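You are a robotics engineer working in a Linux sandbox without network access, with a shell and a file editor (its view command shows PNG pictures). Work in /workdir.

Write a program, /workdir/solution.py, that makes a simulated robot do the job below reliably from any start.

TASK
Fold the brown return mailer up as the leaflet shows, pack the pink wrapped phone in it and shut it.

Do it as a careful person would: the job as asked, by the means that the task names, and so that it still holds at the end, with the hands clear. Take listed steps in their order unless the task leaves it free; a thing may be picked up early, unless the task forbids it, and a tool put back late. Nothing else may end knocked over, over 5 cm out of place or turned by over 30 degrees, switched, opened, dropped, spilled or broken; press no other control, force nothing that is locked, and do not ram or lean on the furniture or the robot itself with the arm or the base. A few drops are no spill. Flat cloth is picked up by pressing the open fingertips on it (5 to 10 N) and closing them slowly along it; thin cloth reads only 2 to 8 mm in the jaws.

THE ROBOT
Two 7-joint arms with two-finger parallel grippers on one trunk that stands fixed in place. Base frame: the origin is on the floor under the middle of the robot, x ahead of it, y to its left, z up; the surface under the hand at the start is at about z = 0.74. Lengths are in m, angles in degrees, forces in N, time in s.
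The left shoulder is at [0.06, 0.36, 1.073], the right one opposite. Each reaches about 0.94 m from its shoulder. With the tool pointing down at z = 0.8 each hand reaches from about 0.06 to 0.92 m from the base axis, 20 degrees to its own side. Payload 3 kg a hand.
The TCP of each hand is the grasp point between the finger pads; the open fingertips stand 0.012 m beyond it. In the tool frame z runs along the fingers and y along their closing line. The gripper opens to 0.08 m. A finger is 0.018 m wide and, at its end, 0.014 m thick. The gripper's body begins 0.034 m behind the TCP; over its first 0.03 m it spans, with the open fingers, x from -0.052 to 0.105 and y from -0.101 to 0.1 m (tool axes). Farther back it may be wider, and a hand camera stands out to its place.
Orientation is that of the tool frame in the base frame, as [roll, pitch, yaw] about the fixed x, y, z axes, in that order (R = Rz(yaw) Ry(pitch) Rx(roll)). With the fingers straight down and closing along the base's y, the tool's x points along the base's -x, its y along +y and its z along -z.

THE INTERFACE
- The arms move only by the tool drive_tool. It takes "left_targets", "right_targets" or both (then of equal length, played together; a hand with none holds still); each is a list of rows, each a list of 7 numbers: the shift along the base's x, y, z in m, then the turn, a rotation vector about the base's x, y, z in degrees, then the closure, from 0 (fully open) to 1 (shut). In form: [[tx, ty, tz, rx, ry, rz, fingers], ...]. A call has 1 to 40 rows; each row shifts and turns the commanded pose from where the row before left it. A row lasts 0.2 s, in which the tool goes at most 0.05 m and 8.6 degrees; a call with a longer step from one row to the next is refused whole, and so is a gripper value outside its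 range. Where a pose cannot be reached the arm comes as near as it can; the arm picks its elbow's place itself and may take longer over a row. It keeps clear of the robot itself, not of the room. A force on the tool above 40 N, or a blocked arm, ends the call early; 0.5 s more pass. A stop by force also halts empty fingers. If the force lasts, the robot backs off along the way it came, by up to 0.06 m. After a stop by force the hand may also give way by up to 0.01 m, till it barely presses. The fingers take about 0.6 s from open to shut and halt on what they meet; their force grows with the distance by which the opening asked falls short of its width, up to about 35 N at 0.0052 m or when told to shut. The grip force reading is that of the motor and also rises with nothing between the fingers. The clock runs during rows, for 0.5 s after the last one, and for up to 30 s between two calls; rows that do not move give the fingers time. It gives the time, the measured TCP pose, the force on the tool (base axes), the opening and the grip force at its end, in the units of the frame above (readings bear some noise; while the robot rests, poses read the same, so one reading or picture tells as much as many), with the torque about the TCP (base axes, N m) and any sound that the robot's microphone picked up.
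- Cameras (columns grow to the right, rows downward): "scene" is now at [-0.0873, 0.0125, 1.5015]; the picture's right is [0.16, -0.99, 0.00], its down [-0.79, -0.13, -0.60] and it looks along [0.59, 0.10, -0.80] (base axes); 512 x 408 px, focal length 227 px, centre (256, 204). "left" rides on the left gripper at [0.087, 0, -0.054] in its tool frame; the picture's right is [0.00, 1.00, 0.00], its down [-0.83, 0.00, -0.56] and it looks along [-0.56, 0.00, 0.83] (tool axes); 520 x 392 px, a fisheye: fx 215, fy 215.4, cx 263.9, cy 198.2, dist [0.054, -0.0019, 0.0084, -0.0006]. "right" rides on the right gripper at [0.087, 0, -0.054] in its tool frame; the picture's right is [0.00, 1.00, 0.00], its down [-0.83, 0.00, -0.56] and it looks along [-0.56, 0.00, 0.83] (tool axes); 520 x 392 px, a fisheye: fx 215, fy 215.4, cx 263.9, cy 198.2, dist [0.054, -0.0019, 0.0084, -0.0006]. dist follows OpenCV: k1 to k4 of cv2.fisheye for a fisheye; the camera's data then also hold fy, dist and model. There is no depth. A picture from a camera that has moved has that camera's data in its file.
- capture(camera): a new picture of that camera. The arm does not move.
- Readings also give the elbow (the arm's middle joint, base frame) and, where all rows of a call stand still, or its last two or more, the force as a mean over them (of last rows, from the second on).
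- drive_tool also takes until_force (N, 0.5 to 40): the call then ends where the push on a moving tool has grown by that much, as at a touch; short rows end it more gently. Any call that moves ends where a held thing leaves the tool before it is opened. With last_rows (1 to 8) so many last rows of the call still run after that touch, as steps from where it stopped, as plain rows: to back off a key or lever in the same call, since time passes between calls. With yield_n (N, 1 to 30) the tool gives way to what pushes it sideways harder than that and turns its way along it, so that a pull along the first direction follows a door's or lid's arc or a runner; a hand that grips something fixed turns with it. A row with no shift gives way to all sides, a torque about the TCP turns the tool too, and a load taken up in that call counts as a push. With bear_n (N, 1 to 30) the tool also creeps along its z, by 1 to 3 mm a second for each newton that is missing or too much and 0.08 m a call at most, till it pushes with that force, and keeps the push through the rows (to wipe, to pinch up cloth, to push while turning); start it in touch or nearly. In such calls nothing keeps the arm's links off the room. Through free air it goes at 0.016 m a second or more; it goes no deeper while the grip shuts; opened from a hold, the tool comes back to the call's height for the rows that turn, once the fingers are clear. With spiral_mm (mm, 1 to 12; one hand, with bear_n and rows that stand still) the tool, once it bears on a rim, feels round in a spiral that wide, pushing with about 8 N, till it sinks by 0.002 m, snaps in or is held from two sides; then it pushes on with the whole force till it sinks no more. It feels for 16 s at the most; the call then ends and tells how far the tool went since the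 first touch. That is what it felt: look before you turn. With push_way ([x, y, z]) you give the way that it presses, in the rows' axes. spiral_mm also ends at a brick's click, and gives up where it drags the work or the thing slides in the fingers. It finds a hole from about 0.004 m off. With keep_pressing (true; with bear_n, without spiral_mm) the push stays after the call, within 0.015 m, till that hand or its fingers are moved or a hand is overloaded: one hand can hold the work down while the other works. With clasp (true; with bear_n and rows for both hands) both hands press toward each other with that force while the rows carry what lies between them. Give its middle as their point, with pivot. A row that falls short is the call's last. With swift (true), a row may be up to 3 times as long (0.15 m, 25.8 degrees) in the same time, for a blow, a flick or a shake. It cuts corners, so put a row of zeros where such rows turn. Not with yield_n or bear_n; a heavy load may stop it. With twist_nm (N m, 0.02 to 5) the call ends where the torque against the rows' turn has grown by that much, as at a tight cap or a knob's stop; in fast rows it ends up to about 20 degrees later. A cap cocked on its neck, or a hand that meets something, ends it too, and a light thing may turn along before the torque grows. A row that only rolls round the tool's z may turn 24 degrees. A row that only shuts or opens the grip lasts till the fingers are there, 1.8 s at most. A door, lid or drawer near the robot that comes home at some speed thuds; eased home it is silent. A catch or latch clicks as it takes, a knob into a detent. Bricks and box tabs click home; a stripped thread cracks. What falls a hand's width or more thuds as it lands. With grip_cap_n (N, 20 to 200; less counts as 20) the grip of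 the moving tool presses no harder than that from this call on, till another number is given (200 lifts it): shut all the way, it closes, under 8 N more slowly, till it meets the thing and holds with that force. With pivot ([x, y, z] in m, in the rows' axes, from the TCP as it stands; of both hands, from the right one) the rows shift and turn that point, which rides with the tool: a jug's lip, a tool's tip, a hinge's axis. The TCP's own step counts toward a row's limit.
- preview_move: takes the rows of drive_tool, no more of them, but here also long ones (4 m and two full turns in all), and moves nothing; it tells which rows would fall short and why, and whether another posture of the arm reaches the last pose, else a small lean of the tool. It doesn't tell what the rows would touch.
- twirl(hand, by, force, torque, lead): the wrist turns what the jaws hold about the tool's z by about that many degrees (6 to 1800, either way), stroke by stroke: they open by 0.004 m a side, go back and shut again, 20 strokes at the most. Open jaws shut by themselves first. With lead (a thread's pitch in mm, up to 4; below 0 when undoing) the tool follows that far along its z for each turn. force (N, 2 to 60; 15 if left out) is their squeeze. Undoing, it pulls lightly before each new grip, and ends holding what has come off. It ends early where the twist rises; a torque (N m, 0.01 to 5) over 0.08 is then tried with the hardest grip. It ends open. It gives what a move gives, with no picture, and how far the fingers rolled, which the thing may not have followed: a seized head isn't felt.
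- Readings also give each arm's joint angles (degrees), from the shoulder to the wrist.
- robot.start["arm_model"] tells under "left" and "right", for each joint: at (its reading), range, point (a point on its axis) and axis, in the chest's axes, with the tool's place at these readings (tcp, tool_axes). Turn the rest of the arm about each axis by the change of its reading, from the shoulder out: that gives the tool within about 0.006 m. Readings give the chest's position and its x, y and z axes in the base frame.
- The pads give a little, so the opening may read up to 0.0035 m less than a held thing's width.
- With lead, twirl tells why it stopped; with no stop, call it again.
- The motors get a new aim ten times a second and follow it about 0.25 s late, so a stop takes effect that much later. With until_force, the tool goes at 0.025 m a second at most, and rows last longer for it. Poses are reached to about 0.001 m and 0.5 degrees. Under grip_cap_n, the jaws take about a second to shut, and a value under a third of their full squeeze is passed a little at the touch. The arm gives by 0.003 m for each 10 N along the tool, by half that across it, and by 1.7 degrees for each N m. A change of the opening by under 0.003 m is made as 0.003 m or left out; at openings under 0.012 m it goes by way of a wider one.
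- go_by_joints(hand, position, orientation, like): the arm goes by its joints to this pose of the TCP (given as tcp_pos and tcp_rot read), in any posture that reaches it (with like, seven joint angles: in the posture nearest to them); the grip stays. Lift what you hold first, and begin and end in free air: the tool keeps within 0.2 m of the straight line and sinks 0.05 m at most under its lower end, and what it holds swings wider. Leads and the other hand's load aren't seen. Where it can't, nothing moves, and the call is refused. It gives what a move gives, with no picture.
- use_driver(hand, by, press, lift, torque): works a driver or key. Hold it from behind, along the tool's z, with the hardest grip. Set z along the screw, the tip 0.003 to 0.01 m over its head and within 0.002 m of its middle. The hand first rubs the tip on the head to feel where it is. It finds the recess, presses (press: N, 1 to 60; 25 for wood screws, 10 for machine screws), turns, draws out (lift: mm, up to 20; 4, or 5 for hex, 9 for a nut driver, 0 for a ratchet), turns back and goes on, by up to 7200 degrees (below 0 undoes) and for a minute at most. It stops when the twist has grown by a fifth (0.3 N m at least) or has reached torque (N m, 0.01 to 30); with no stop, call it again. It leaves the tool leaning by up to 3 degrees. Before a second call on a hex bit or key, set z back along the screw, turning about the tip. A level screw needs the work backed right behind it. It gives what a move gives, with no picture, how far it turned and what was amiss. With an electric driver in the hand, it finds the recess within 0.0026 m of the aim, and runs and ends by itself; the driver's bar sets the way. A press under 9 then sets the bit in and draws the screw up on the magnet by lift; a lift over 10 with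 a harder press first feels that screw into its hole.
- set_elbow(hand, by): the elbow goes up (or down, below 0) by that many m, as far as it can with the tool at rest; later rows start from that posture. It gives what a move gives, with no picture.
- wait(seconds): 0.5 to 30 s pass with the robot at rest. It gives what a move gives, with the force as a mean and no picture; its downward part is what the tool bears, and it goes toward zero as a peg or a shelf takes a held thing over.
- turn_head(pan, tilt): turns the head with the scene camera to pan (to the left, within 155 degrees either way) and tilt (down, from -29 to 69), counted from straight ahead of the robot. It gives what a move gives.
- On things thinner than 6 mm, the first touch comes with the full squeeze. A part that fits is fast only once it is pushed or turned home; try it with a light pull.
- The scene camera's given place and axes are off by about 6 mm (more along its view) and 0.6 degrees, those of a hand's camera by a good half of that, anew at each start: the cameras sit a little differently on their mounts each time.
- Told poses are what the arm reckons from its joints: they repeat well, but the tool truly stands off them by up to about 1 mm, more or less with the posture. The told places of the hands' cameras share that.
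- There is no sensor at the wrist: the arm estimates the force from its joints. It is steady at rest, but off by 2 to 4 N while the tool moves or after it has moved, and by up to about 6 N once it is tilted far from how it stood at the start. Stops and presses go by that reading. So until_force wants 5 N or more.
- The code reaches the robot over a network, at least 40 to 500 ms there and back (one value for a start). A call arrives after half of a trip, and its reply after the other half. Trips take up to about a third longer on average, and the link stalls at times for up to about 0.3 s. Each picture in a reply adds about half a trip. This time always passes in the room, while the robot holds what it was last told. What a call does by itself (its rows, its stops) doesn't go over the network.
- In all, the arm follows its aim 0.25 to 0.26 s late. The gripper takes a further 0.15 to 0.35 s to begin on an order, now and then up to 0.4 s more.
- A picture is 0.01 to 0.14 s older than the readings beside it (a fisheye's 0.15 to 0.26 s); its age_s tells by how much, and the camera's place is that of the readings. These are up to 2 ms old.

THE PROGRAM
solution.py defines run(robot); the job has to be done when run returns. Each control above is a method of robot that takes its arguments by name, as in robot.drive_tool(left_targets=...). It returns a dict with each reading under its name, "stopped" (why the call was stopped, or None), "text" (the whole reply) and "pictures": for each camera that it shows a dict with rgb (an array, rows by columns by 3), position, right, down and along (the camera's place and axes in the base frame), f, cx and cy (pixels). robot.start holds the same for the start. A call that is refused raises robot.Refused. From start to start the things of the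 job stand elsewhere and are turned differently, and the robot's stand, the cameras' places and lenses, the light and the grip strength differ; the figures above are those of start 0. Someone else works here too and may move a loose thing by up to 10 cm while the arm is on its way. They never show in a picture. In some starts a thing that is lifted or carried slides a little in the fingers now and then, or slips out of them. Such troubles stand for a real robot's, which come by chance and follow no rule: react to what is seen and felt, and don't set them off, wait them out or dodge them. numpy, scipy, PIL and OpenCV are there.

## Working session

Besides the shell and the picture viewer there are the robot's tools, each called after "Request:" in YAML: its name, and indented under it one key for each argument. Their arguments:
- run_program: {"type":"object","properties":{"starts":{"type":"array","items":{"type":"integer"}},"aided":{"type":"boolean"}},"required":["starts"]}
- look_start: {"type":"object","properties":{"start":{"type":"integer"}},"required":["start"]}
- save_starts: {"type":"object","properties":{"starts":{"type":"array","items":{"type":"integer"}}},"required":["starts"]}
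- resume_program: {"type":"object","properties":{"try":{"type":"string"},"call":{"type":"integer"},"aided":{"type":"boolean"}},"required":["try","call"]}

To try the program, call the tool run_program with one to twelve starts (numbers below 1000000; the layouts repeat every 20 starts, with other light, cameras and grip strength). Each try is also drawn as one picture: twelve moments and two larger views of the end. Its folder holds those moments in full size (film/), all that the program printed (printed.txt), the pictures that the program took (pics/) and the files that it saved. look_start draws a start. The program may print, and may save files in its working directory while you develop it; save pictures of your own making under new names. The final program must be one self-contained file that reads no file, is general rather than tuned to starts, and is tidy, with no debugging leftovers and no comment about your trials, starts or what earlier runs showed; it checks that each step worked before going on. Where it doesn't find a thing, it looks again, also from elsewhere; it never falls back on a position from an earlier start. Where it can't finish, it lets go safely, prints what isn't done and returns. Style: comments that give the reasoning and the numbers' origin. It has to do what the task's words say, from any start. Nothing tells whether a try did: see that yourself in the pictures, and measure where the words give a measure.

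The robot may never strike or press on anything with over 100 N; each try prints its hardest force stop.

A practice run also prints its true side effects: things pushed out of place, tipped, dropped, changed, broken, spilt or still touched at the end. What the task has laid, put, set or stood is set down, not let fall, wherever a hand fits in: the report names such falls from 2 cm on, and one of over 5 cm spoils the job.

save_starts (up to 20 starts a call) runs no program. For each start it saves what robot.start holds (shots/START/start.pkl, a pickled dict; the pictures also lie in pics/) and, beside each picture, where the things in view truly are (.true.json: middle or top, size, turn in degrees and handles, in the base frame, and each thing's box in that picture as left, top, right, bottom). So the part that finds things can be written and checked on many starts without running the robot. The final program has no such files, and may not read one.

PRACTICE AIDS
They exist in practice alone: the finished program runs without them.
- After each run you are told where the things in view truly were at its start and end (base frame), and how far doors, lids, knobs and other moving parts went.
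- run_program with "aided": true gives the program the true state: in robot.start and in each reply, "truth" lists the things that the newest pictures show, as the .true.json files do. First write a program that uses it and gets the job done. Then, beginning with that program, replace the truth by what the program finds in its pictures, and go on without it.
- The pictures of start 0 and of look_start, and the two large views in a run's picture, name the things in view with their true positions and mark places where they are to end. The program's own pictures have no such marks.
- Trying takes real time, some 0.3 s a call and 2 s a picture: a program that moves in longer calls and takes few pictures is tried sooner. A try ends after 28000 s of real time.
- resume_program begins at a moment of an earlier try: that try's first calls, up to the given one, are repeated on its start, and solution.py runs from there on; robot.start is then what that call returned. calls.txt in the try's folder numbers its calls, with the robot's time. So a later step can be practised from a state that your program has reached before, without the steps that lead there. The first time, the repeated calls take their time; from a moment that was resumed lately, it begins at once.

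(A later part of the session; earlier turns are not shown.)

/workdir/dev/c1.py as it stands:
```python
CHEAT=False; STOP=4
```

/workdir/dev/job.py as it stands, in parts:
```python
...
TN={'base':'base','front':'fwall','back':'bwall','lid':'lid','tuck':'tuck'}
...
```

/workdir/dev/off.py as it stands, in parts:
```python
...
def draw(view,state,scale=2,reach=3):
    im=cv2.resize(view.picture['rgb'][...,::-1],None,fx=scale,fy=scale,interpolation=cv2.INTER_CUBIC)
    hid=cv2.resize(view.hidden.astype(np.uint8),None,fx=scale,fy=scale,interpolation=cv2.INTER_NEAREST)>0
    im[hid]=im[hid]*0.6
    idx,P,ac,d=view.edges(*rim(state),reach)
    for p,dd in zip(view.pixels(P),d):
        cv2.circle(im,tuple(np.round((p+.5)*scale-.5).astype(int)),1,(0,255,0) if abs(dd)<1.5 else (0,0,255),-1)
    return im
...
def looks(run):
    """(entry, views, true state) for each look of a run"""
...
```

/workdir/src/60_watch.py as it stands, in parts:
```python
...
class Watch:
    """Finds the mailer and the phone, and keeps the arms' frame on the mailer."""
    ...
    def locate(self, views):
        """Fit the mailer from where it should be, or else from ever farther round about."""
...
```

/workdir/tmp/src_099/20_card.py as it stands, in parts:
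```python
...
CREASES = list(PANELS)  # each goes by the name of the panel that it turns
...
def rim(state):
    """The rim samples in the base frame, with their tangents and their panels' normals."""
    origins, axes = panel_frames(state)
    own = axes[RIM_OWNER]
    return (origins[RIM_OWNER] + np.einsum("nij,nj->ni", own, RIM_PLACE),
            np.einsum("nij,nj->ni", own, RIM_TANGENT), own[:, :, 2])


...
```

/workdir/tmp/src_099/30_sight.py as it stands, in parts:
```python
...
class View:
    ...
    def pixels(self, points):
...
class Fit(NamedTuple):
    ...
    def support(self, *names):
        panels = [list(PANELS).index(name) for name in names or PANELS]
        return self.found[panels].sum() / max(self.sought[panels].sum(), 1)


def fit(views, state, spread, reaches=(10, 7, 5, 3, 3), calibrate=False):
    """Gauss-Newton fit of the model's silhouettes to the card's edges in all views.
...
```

```bash
cd /workdir; export OMP_NUM_THREADS=1; cat > tmp/v1.py <<'EOF'
exec(open('/workdir/dev/off.py').read())
run,n=sys.argv[1],int(sys.argv[2])
for e,views,t,T in looks(run):
    if e['n']==n:
        w=Watch.__new__(Watch); w.box=e['box']; w.loose=e['loose']; r=w.locate(views) if e['tag']=='locate' else fit(views,e['box'],dict(x=3.,y=3.,yaw=1.),(7,5,3,3))
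        s=r.state if r else e['box']
        print(e['tag'],r and r.support(),' '.join('%s %d>%d/%d'%(TN[k],e['box'][k],s[k],t[k]) for k in CREASES if k in e['loose'] or abs(s[k]-t[k])>4))
        rows=[]
        for st in (s,t):
            ims=[]
            for v in views:
                im=draw(v,st,3); p=v.pixels(rim(st)[0])*3; c=((p.min(0)+p.max(0))/2).astype(int); h=int(max(np.ptp(p,axis=0))/2+15)
                im=cv2.getRectSubPix(im,(2*h,2*h),tuple(map(float,c))); ims.append(cv2.resize(im,(430,430),interpolation=cv2.INTER_AREA))
            rows.append(np.hstack(ims))
        cv2.imwrite('/workdir/tmp/v.png',np.vstack(rows))
EOF
python3 tmp/v1.py 101_start2 134
```

```text
locate 0.854630715123095 base 0>0/0 fwall 85>100/86 bwall 87>83/86 lid 0>5/0 tuck 0>0/1 Rbear 0>-2/-11 Rwing 0>0/0 Lbear 0>-7/-11 Lwing 0>3/0
```

View /workdir/tmp/v.png

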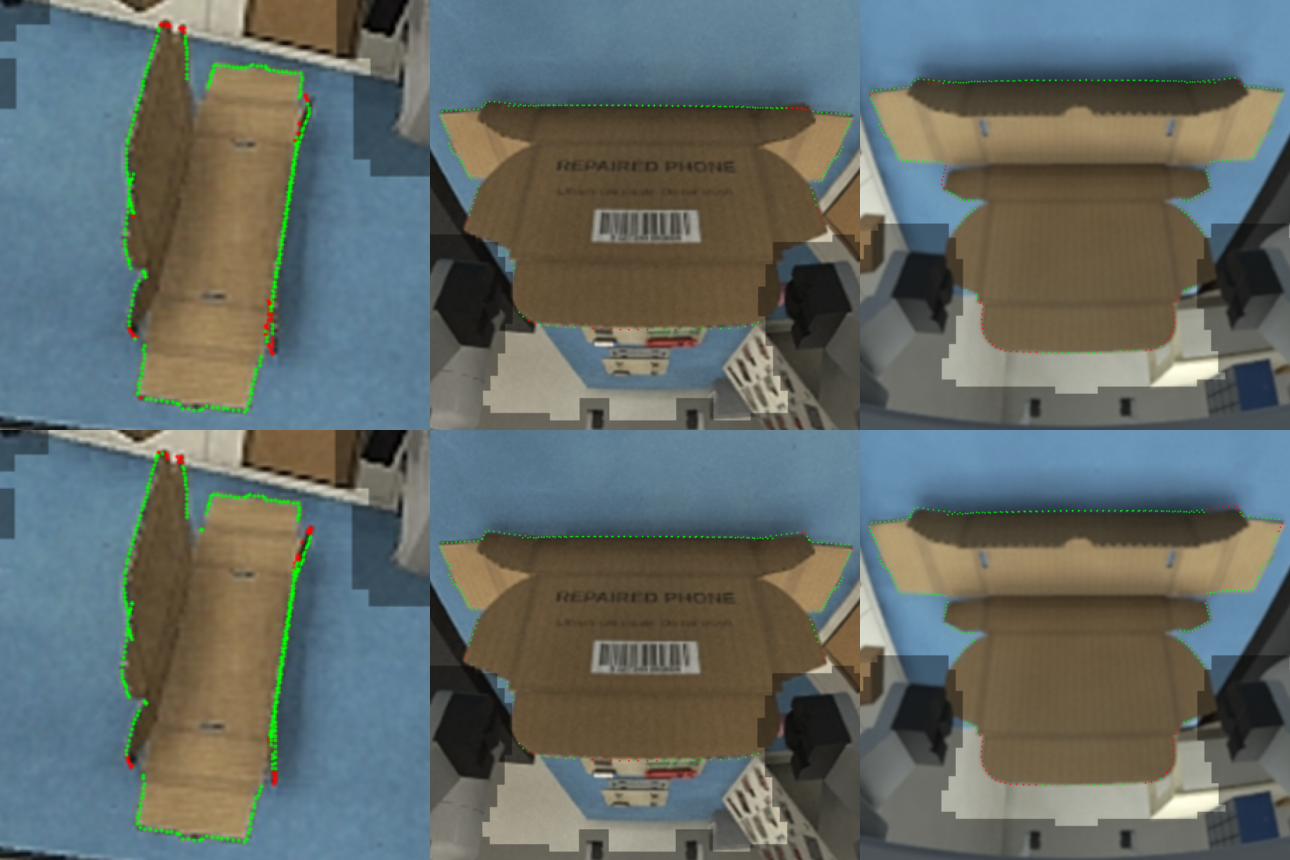

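```bash
cd /workdir; ls; wc -l src/*.py; cat mk.sh; cat rs.sh; ls runs | tail -8
```

```text
__pycache__
dev
mk.sh
pics
rs.sh
runs
shots
solution.py
src
start0
tmp
   64 src/00_head.py
  235 src/10_arms.py
  157 src/20_card.py
  300 src/30_sight.py
  205 src/40_poses.py
  227 src/50_table.py
  234 src/60_watch.py
  453 src/70_job.py
    9 src/90_run.py
 1884 total
#!/bin/bash
# usage: mk.sh [devfile...]  : builds solution.py from src/ (+ dev hooks)
cd /workdir
if [ $# -eq 0 ]; then cat src/*.py > solution.py; else cat src/*.py dev/hook.py "$@" > solution.py; fi
python3 -m py_compile solution.py && echo built $(wc -l < solution.py)
#!/bin/bash
# usage: rs.sh run call "flags" [extra dev files] : builds a solution that resumes from runs/run/snap_call.pkl
cd /workdir
python3 - "$1" "$2" "$3" <<'P'
import sys,glob,zlib,base64
f=glob.glob('runs/%s*/snap_%s.pkl'%(sys.argv[1],sys.argv[2]))[0]
open('dev/c1.py','w').write('RESUME=(%s,"%s")\n%s\n'%(sys.argv[2],base64.b64encode(zlib.compress(open(f,'rb').read())).decode(),sys.argv[3]))
print(f)
P
shift 3
./mk.sh dev/job.py dev/c1.py "$@"
099_start3
100_start0
100_start1
100_start2
100_start4
101_start0
101_start1
101_start2
```

```bash
cd /workdir; cat src/70_job.py
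```

```text
# ---------------------------------------------------------------------------------------------
# The job
# ---------------------------------------------------------------------------------------------

# Card springs back: a crease bent to 124 degrees keeps 62, one held at 149 for 15 s keeps 87.
WALL_PRESS = 153  # the arm gives by the rest
WALL_HOLD_TIME = 15
WING_HOLD_TIME = 17
PHONE_LIFT = 32  # over the trays, and no higher, in case the phone slips
PACKED = vec(10, 0, 2 * HALF_CARD)  # off the middle, away from the hand that steadies the box


def ears_of(side):
    return [named("front ear", side), named("back ear", side)]


def strips_of(side):
    return [named(part, side) for part in ("outer", "top", "inner")]


class Job(Watch):
    def __init__(self, robot):
        super().__init__(robot)
        self.undone = "find the mailer and the phone"
        self.spots = []  # (needs, origin) of the stretches of work still to come
        self.latched = set()

    def run(self):
        self.until("find the mailer and the phone", lambda: self.spots, self.plan, look=False)
        self.until("slide the blank to a free spot", self.in_place, self.slide, tries=9)
        self.until("raise the front wall", lambda: self.box["front"] > 78, self.raise_front)
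        self.until("raise the back wall", lambda: self.box["back"] > 78, self.raise_back)
        self.spots.pop(0)
        self.until("turn the box to face the robot", self.in_place, self.turn)
        for side in SIDES:
            self.until("fold the ears in", lambda: min(self.box[ear] for ear in ears_of(side)) > 72,
                       lambda: self.fold_ears(side))
        for side in SIDES:
            self.until("roll the side walls over", lambda: self.side_done(side), lambda: self.fold_side(side))
        self.until("pack the phone", self.packed, self.pack)
        self.spots.pop(0)
        for side in SIDES:
            self.until("fold the lid's wings", lambda: self.box[named("wing", side)] > 88,
                       lambda: self.fold_wing(side))
        self.until("shut the lid", self.shut, self.close)

    def until(self, what, done, step, tries=4, look=True):
        """Do a step and look at the result, till it is as it should be."""
        self.undone = what
        for _ in range(tries):
            if done():
                return
            try:
                step()
            except (Snag, self.robot.Refused) as snag:
                print(f"Trying again to {what}: {snag}")
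                self.let_go()
            if look:
                self.look()
        if not done():
            raise Snag("it does not work after several tries")

    def let_go(self):
        """Loosen the jaws, draw the fingers straight back and rise, from whatever they were at."""
        arms = self.arms
        for hand in HANDS:
            for _ in range(2):
                try:
                    arms.resync(hand)
                    if arms.aimed(hand).p[2] < TRAVEL - 5:
                        arms.grip(hand, min(arms.width(hand) + 14, OPEN))
                        back = arms.aimed(hand).backed(55).slow(12)
                        arms.go(hand, [back, back.at_least(TRAVEL).slow(25)])
                    break
                except Snag:
                    continue

    # Getting things into place

    def plan(self):
        self.survey()
        # Where the arms have room on all sides and reach best.
        liked = (wall_needs(), vec(450, 110)), (side_needs(), vec(465, 60)), (lid_needs(), vec(430, 90))
        self.spots = [(needs, self.table.best_spot(needs, place)) for needs, place in liked]

    def goal(self):
        needs, origin = self.spots[0]
        return dict(x=origin[0], y=origin[1], yaw=needs.yaw)

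    def in_place(self):
        return apart(self.box, self.goal()) < 15

    def clear_phone(self, way=()):
        """Move the phone if it lies where card or fingers will go, or too far out for an upright
        hand. Tells whether it did."""
        swept = [BLANK @ spin(Z, yaw).T + vec(x, y) for x, y, yaw in way]
        for needs, origin in self.spots:
            points = needs.points()
            swept.append(points[points[:, 2] < PHONE_HEIGHT + 15] + origin)
        swept = np.vstack(swept)
        gap = self.table.distance_from(swept)[self.table.index(self.phone.outline())].min()
        if gap > 20 and stretch(RIGHT, on_phone(self.phone, X)) < LONGEST + 5:
            return False
        place = plan_parking(self.table, self.phone, swept)
        held = self.pick_phone()
        turn = spin(Z, place.yaw - np.degrees(np.arctan2(held.R[1, 0], held.R[0, 0])))
        self.arms.set_frame(0, 0, 0)
        self.lay_phone([], held.moved(-self.phone.middle).turned(turn).moved(place.middle))
        self.phone = place
        self.believe(self.box)
        return True

    def pick_phone(self):
        """Returns the pose, in the base frame, at which the jaws shut."""
        arms = self.arms
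        arms.set_frame(0, 0, 0)
        try:
            for _ in range(4):
                grasp = grasping(self.phone, spin(Z, 235) @ X)  # the camera toward the robot or its right
                self.fly({RIGHT: grasp.moved(Z * 75)})
                seen = find_phone(self.capture([RIGHT]), self.box["z"])
                if seen is None:
                    self.phone = self.seek_phone()
                    continue
                moved = np.linalg.norm(seen.middle - self.phone.middle) + abs(wrap(2 * (seen.yaw - self.phone.yaw))) / 2
                self.phone = seen
                if moved < 10:
                    break
            else:
                raise Snag("the phone does not stay where it was seen")
            grasp = grasping(self.phone, grasp.R[:, 0])
            arms.go(RIGHT, [grasp.moved(Z * 25).slow(25), grasp.slow(10)])
            arms.grip(RIGHT, 0)
            if not self.holds_phone():
                raise Snag("the phone is not in the jaws")
            arms.go(RIGHT, [grasp.jaws(0).moved(Z * PHONE_LIFT).slow(10)])
            return grasp.jaws(0)
        finally:
            self.believe(self.box)

    def holds_phone(self):
        return abs(self.arms.width(RIGHT) - PHONE_WIDTH) < 8

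    def lay_phone(self, way, place):
        """Carry the phone that way to its place; if the arm can't, back to where it lay."""
        arms = self.arms
        way = [pose.slow(20) for pose in (arms.aimed(RIGHT), *way, place.moved(Z * PHONE_LIFT))]
        try:
            arms.go(RIGHT, way[1:])
        except Snag:
            if self.holds_phone():
                corners = np.array([pose.p for pose in way])
                off = np.linalg.norm(corners - arms.aimed(RIGHT).p, axis=1)
                passed = np.argmin(off[:-1] + off[1:] - np.linalg.norm(np.diff(corners, axis=0), axis=1))
                arms.go(RIGHT, way[passed::-1])
                self.set_phone_down(way[0].moved(-PHONE_LIFT * Z))
            raise
        if not self.holds_phone():
            raise Snag("the phone has slipped out of the jaws")
        self.set_phone_down(place)

    def set_phone_down(self, place):
        arms = self.arms
        arms.go(RIGHT, [place.moved(Z * 8).slow(10), place.slow(3)])
        arms.grip(RIGHT, PHONE_WIDTH + 7)
        arms.go(RIGHT, [arms.aimed(RIGHT).moved(Z * 50).slow(10)])

    def slide(self):
        """Clasp the flat blank between both hands' fingertips and slide it."""
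        clasp, first_part, way = plan_slide(self.table, self.box, self.spots[0][1])
        if self.clear_phone(way):
            return
        yaw = self.box["yaw"]
        # Pressed with about 7 N, the edges cling and rise with the fingers. The blank then sags
        # between them like a bow, whose spring takes up the arms' errors.
        wide, tight, low, raised, loose = (clasping(clasp, yaw, *at) for at in
                                           ((8, 0.9), (-2.2, 0.9), (-2.6, 6), (-3.6, 12), (8, 5)))
        self.approach({hand: wide[hand].moved(Z * 70) for hand in HANDS})
        self.arms.move({hand: descent(wide[hand]) for hand in HANDS})
        self.arms.move({hand: [pose[hand].slow(3) for pose in (tight, low, raised)] for hand in HANDS})
        self.carry(raised, first_part, 8, 2)
        self.arms.move({hand: [low[hand].slow(4), loose[hand].slow(4), loose[hand].moved(Z * 40)] for hand in HANDS})

    def turn(self):
        """Lead the box by the top of its upright lid."""
        if self.clear_phone():
            return
        top = on_panel(self.box, "tuck", 0, TUCK_DEPTH)
        pinch = Pose(top - 8 * Z, upright(X), 50)
        self.rest([LEFT])
        self.approach({RIGHT: pinch.moved(Z * 45)})
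        self.arms.go(RIGHT, [pinch.slow(15)])
        self.arms.grip(RIGHT, 0)
        self.lead(RIGHT, 15)
        self.arms.grip(RIGHT, 50)
        self.arms.go(RIGHT, [self.arms.aimed(RIGHT).moved(Z * 45)])

    def lead(self, hand, lift):
        """Turn the box and slide it to its spot with the hand that holds it, that end off the table."""
        held, (x, y, yaw) = self.arms.aimed(hand), self.goal().values()
        self.arms.go(hand, [held.moved(Z * lift).slow(5)])
        self.carry({hand: held.moved(Z * lift)}, [(self.box["x"], self.box["y"], yaw), (x, y, yaw)], 10, 6)
        self.arms.go(hand, [held.slow(4)])

    # The front and back walls

    def raise_front(self):
        if apart(self.box, self.goal()) > 35:
            return self.slide()
        if self.clear_phone():
            return
        arms, begun = self.arms, self.box["front"]
        hold, pin = holding(22, 26, Y, 24, 64), holding(22, 82, Y, 24, 64)
        edge, start = prising(0, -6), max(20, begun - 12)
        self.approach({LEFT: pin.moved(Z * 60), RIGHT: edge.moved(Z * 60)})
        self.expect({"front": 87, "base": 10, "back": 0, **{named("front ear", side): -10 for side in SIDES}})
        if begun < 15:
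            # No finger gets under flat card. So the front edge is prised up, about the back crease,
            # till that crease keeps a bend that leaves the edge in the air.
            arms.move({LEFT: pinning(pin), RIGHT: descent(edge)})
            arms.go(RIGHT, [prising(0, 0).slow(3), prising(0, 4.3).slow(1.5)]
                    + [prising(angle, 4.3) for angle in (0, 1, 3, *range(6, 43, 4))]
                    + [prising(*at) for at in ((37, 4.3), (31, 4), (25, 3), (20, 1.5), (17, -1), (17, -12))])
            ramp = on_front(20)
            arms.go(RIGHT, descent(ramp.moved(-25 * Y)) + [ramp.slow(8)])
            arms.go(LEFT, [pin.moved(Z * 11).slow(5), pin.moved(Z * 40)] + pinning(hold, 20))
        else:
            arms.go(RIGHT, descent(on_front(start).moved(-25 * Y), 60))
            arms.go(LEFT, pinning(hold, 60))
            arms.go(RIGHT, [on_front(start).slow(8)])
        arms.go(RIGHT, [on_front(angle) for angle in steps(start, WALL_PRESS, 6)])
        arms.wait(WALL_HOLD_TIME)
        arms.go(RIGHT, [on_front(angle) for angle in steps(WALL_PRESS, 70, 7)] + [on_front(70).moved(vec(0, -20, 40))])
        arms.go(LEFT, [hold.moved(Z * 11).slow(5), hold.moved(vec(0, 60, 60))])

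    def raise_back(self):
        arms, begun = self.arms, self.box["back"] + self.box["base"]
        start = max(5, begun - (3 if begun < 30 else 10))
        behind = on_back(start).moved(25 * Y)
        self.approach({LEFT: behind.moved(Z * 60), RIGHT: BACK_HOLD.moved(Z * 90)}, right=-10)
        self.expect({"back": 87, "base": 0, "front": self.box["front"], "lid": 0, "tuck": 0,
                     **{named(part, side): 0 for part in ("back ear", "wing") for side in SIDES}})
        arms.move({LEFT: descent(behind), RIGHT: pinning(BACK_HOLD)})
        arms.go(LEFT, [on_back(start).slow(8)] + [on_back(angle) for angle in steps(start, 125, 5)])
        # The fingers slide down to the wall itself, lest the lid's crease give way instead.
        down = zip((128, 131, 134, 137, 140, 143, 147, WALL_PRESS), (96, 84, 72, 60, 48, 38, 35, 35))
        arms.go(LEFT, [on_back(*at) for at in down])
        arms.wait(WALL_HOLD_TIME)
        up = zip(range(148, 81, -6), (36, 38, 42, 48, 56, 66, 78, 92, 108, 126, 146, 165))
        arms.go(LEFT, [on_back(*at) for at in up] + [on_back(80).moved(vec(0, 20, 30))])
        arms.go(RIGHT, [BACK_HOLD.moved(Z * 11).slow(5), BACK_HOLD.moved(vec(-20, 0, 60))])

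    # The ears and the side walls

    def fold_ears(self, side):
        if apart(self.box, self.goal()) > 35:
            return self.turn()
        if self.clear_phone():
            return
        arms, worker, holder = self.arms, hand_at(side), hand_at(-side)
        walls = {-1: self.box["front"], 1: self.box["back"]}
        ears = dict(zip(walls, (self.box[ear] for ear in ears_of(side))))
        hold, aside = ear_hold(side), past_ear(side, -1, 60, 0).moved(Z * 100)
        self.approach({worker: aside, holder: hold.moved(Z * 100)}, right=0 if worker == RIGHT else 35)
        self.expect({**dict.fromkeys(ears_of(side), 85), "front": 80, "back": 80})
        arms.go(holder, pinning(hold, 60))
        # Shut fingers sweep an ear round and in, till it keeps about 60 degrees.
        round_and_in = ((33, 10), (28, 28), (17, 43), (0, 46), (-11, 46), (20, 46))
        flat = [wall for wall in walls if ears[wall] < 45]
        if flat:
            clear = at_ear(side, -1, 58, 0, 85).moved(vec(side * 20, -20, 90))
            arms.go(worker, [clear])
            for wall in flat:
                behind = min(0, 46 * sin(ears[wall])) - 16
                arms.go(worker, [at_ear(side, wall, 58, behind, walls[wall]), at_ear(side, wall, 33, behind, walls[wall])]
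                        + [at_ear(side, wall, *at, walls[wall]).slow(10) for at in round_and_in]
                        + [at_ear(side, wall, 58, 46, walls[wall])])
            arms.go(worker, [clear, aside])
        # One finger then presses it back almost onto its wall, so that it keeps a right angle.
        arms.go(worker, [past_ear(side, -1, 34, 20).moved(Z * 40)])
        for wall in walls:
            arms.go(worker, [past_ear(side, wall, 34, 20)]
                    + [past_ear(side, wall, *at).slow(10) for at in ((0, 24), (-18, 25), (-28, 16), (-31, 8))], still=2)
            arms.go(worker, [past_ear(side, wall, *at).slow(12) for at in ((-22, 22), (0, 26), (34, 24))])
        arms.move({worker: [past_ear(side, 1, 64, 44).moved(Z * 100)],
                   holder: [hold.moved(Z * 11).slow(5), hold.moved(Z * 70), hold.moved(vec(-60 * side, -30, 130))]})

    def side_done(self, side):
        return side in self.latched and self.box[named("outer", side)] > 80

    def fold_side(self, side):
        if apart(self.box, self.goal()) > 35:
            return self.turn()
        if self.clear_phone():
            return
        arms, worker, holder = self.arms, hand_at(side), hand_at(-side)
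        outward, begun = side * X, self.box[named("outer", side)]
        pinch, ramp = on_front_wall(-56 * side, 27, 27, 48), under_side(side, 16)
        self.approach({holder: pinch.moved(vec(-30 * side, -10, 110)), worker: ramp.moved(40 * outward + 100 * Z)},
                      right=30 if worker == RIGHT else 45)
        self.expect({**dict.fromkeys(strips_of(side), 90), "front": 88, "back": 88, "lid": 0})
        self.latched.discard(side)
        arms.go(holder, [pinch.moved(Z * 35), pinch.slow(12)])
        arms.grip(holder, 0)
        pinch = pinch.jaws(0)
        if begun < 15:
            # Tipped back by its front wall, the box lifts the side flap off the table; a sloping
            # finger goes under the flap, and the box is set down again.
            arms.go(worker, descent(ramp.moved(25 * outward)))
            tipped = [pinch.turned(spin(X, -angle), vec(0, HALF_WIDTH + 1)) for angle in (0, 3, 8, 14, 20, 26)]
            arms.go(holder, tipped)
            arms.go(worker, [ramp.slow(8)])
            arms.go(holder, tipped[::-1] + [pinch.moved(-1.5 * Z)])
            arms.go(worker, [under_side(side, angle) for angle in (19, *range(24, 66, 5), 58, 50, 42, 34)]
                    + [under_side(side, 34).moved(30 * outward + 10 * Z)])
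        if not self.latched:
            self.straighten_back(side)
        self.roll_over(side)
        arms.grip(holder, 40)
        arms.go(holder, [arms.aimed(holder).backed(45).slow(15)])

    def straighten_back(self, side):
        """The ears have pushed the back wall out; a push on the lid brings it upright again."""
        hand = hand_at(side)

        def behind_lid(y, z):
            return touching(vec(60 * side, y + FINGER + HALF_CARD, z), leaning(side * X, 10, side * X), 0)

        self.arms.go(hand, [self.arms.aimed(hand).at_least(TRAVEL), behind_lid(135, 205), behind_lid(135, 162),
                            behind_lid(38, 162).slow(15)], still=1)
        self.arms.go(hand, [behind_lid(75, 162), behind_lid(75, 205), behind_lid(0, 205).moved(side * 140 * X)])

    def roll_over(self, side):
        arms, hand, clicks = self.arms, hand_at(side), self.arms.clicks
        first = raising_side(side, 26)
        arms.go(hand, [first.moved(vec(30 * side, 0, 40)), first.moved(side * 15 * X)])
        arms.go(hand, [raising_side(side, angle) for angle in (26, *steps(26, 90, 6))]
                + [rolling_side(side, angle) for angle in range(10, 91, 10)])
        # Astride the wall, the inner finger takes the inner strip down and draws it to the wall.
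        arms.go(hand, [astride_side(side, 59, 38, 44).slow(5), astride_side(side, 61, 26, 36).slow(5)])
        for x, height in ((66, 18), (70.5, 13.5), (75, 10.5), (79, 8.5)):
            arms.go(hand, [astride_side(side, x, height, 95.5 - x).slow(4)], still=1)
        # The tab takes its slot only within a millimetre, so the jaws narrow by halves of one.
        for width in np.arange(11.5, 8.4, -0.5):
            if arms.clicks > clicks:
                break
            arms.go(hand, [astride_side(side, 90.2 - 8, 12, 16)], still=1)
            arms.go(hand, [astride_side(side, 90.2 - width / 2, height, width) for height in (12, 12, 12, 10, 8)], still=1)
        arms.grip(hand, 26)
        arms.go(hand, [arms.aimed(hand).moved(Z * 58).slow(10)])
        # A press of about 14 N on the ridge seats the tab.
        ridge = touching(vec(95 * side, -8, RIDGE + HALF_CARD), upright(-Y), 0)
        arms.go(hand, [ridge.moved(Z * 14)], still=3)
        arms.go(hand, [ridge.moved(Z * 2).slow(6), ridge.moved(-6 * Z).slow(2)], still=1)
        arms.go(hand, [ridge.moved(Z * 22), ridge.moved(vec(80 * side, 0, 80))])
        if arms.clicks > clicks:
            self.latched.add(side)
            self.loose -= set(strips_of(side)[1:])

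    # The phone and the lid

    def packed(self):
        offset = self.arms.axes.T @ (self.phone.middle - self.arms.origin)
        return abs(offset[0]) < 30 and abs(offset[1]) < 28

    def pack(self):
        if self.clear_phone():
            return
        arms = self.arms
        self.approach({LEFT: STEADYING.moved(Z * 70)})
        arms.go(LEFT, [STEADYING.moved(Z * 35), STEADYING.slow(12)])
        arms.grip(LEFT, 0)
        self.pick_phone()
        # The hand is wider than the box: it comes in over the front wall and pushes the lid back.
        self.expect({"lid": -30})
        place = on_phone(Phone(PACKED, 0), X, 0)
        x, y, _ = arms.aimed(RIGHT).p
        way = [(230, y, 29)] * int(x < 220 and y > 0) + [(230, -105, 29), (5, -105, 29), (5, -105, 47), (5, 0, 47)]
        self.lay_phone([place.moved(point) for point in way], place)
        arms.go(RIGHT, [place.jaws(None).moved(at).slow(15) for at in (vec(0, -60, 70), vec(120, -80, 120))])
        self.spots[0] = self.spots[-1]
        self.lead(LEFT, 3)
        arms.grip(LEFT, 36)
        arms.go(LEFT, [arms.aimed(LEFT).backed(45).slow(15), Pose(vec(-150, -60, 150), leaning(-X, 12, -X))])

    def fold_wing(self, side):
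        """One hand holds the lid upright; the other folds the wing round and pinches it flat."""
        arms, worker, holder = self.arms, hand_at(side), hand_at(-side)
        lid = self.box["back"] + self.box["lid"] - 89
        with_tuck = side == SIDES[-1] and self.box["tuck"] < 45
        behind = folding_wing(side, -20, 24)
        self.approach({holder: on_lid_top(side, lid, 60, 60), worker: behind.moved(vec(110 * side, -30, 40))})
        self.expect({named("wing", side): 100, "lid": -10, **({"tuck": 60} if with_tuck else {})})
        arms.go(holder, [on_lid_top(side, lid, 60).slow(12)])
        arms.grip(holder, 0)
        arms.go(holder, [on_lid_top(side, angle, 0, -0.5) for angle in steps(lid, 0, 4)])
        # The finger's back pushes farther and farther out, so that the other finger clears the lid.
        round_to = [folding_wing(side, angle, np.interp(angle, (30, 50, 60, 90), (24, 27, 29, 40)))
                    for angle in range(-10, 91, 10)]
        arms.go(worker, [behind.moved(side * 40 * X), behind] + round_to
                + [folding_wing(side, angle, 26) for angle in range(100, 141, 10)] + [folding_wing(side, 145, 28, 30)]
                + [at_wing(side, vec(side * x, -out), width) for x, out, width in ((52, 15, 24), (50, 12, 16))])
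        arms.go(worker, [at_wing(side, vec(side * 50, -4.5), 6).jaws(0)], still=3)
        pinched = arms.reply["t"]
        arms.grip(holder, 40)
        arms.go(holder, [on_lid_top(side, 0, 50, 50)])
        if with_tuck:
            self.fold_tuck(side)
        arms.wait(np.clip(WING_HOLD_TIME - (arms.reply["t"] - pinched), 0.5, 30))
        # The jaws open wider than the wing is long, or its edge would jam on the pad as that leaves.
        off = [at_wing(side, vec(side * x, -42), 72) for x in (50, 100, 150)]
        arms.go(worker, [off[0].slow(1.5), off[1].slow(12), off[2].moved(Z * 28)])

    def fold_tuck(self, side):
        """While the other hand's pinch on the wing holds the lid."""
        hand, behind = hand_at(-side), folding_tuck(side, -18, 33)
        round_to = [folding_tuck(side, angle, np.interp(angle, (40, 60, 90), (32, 35, 45))) for angle in range(-10, 91, 10)]
        self.arms.go(hand, [behind.moved(Z * 25), behind] + round_to
                     + [folding_tuck(side, angle, 31) for angle in range(100, 126, 5)], still=2)
        free = folding_tuck(side, 90.5, 31)
        self.arms.go(hand, [folding_tuck(side, angle, 31) for angle in (115, 105, 95)]
                     + [free.moved(Z * 25), free.moved(Z * 70)])

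    def shut(self):
        return self.box["back"] + self.box["lid"] > 174

    def close(self):
        arms, pusher, hook = self.arms, RIGHT, LEFT
        lid, tuck = self.box["back"] + self.box["lid"] - 89, self.box["tuck"]
        over = drawing_lid(lid, tuck, 10)
        self.rest([hook])
        self.approach({pusher: over.moved(Z * 50)}, right=-20)
        self.expect({"lid": 91, "tuck": 90, **{named("wing", side): 92 for side in SIDES}})
        arms.go(pusher, [over.slow(10)] + [drawing_lid(angle, tuck).slow(8) for angle in (lid, *steps(lid, 60, 5))])
        # The other hand takes the lid over; the pusher will slide the box 5 mm back against it.
        grip = hooking(hook, 30).moved(5 * Y)
        arms.go(hook, [grip.moved(vec(-160, 50, 160)), grip.moved(vec(-60, 50, 70)), grip.moved(vec(0, 30, 40)),
                       grip.moved(vec(0, 4, 6)), grip.slow(3)])
        shifted = arms.origin + arms.axes @ (5 * Y)
        self.believe(dict(self.box, x=shifted[0], y=shifted[1]))
        arms.move({pusher: [arms.aimed(pusher).moved(vec(0, -12, 8)), on_tuck(30, 45, 32)],
                   hook: [hooking(hook, 30).moved(-1.5 * Z).slow(2)]})
        arms.go(pusher, [on_tuck(30, angle) for angle in (55, 65, 75, 85, 95, 102, 108, 112)])
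        # The tuck flap, held bent past a right angle, goes in behind the front wall.
        for opening, y, z in ((26, -39, 61), (22, -41, 58), (18, -44, 57), (15, -46.5, 57)):
            arms.move({hook: [hooking(hook, opening).moved(-2 * Z).slow(2)], pusher: [before_tuck(vec(0, y, z)).slow(2)]})
        arms.go(pusher, [before_tuck(vec(0, -60, 60)).slow(5), before_tuck(vec(0, -120, 100))])
        home = hooking(hook, 0, 12, 72)
        arms.go(hook, [hooking(hook, *at).moved(-2.5 * Z).slow(3) for at in ((10, 28, 62), (5, 20, 66), (0, 12, 72))]
                + [home.moved(-4 * Z).slow(2)], still=2)
        arms.go(hook, [home.moved(vec(0, 3, 10)).slow(3), home.moved(vec(0, 3, 60))])
```

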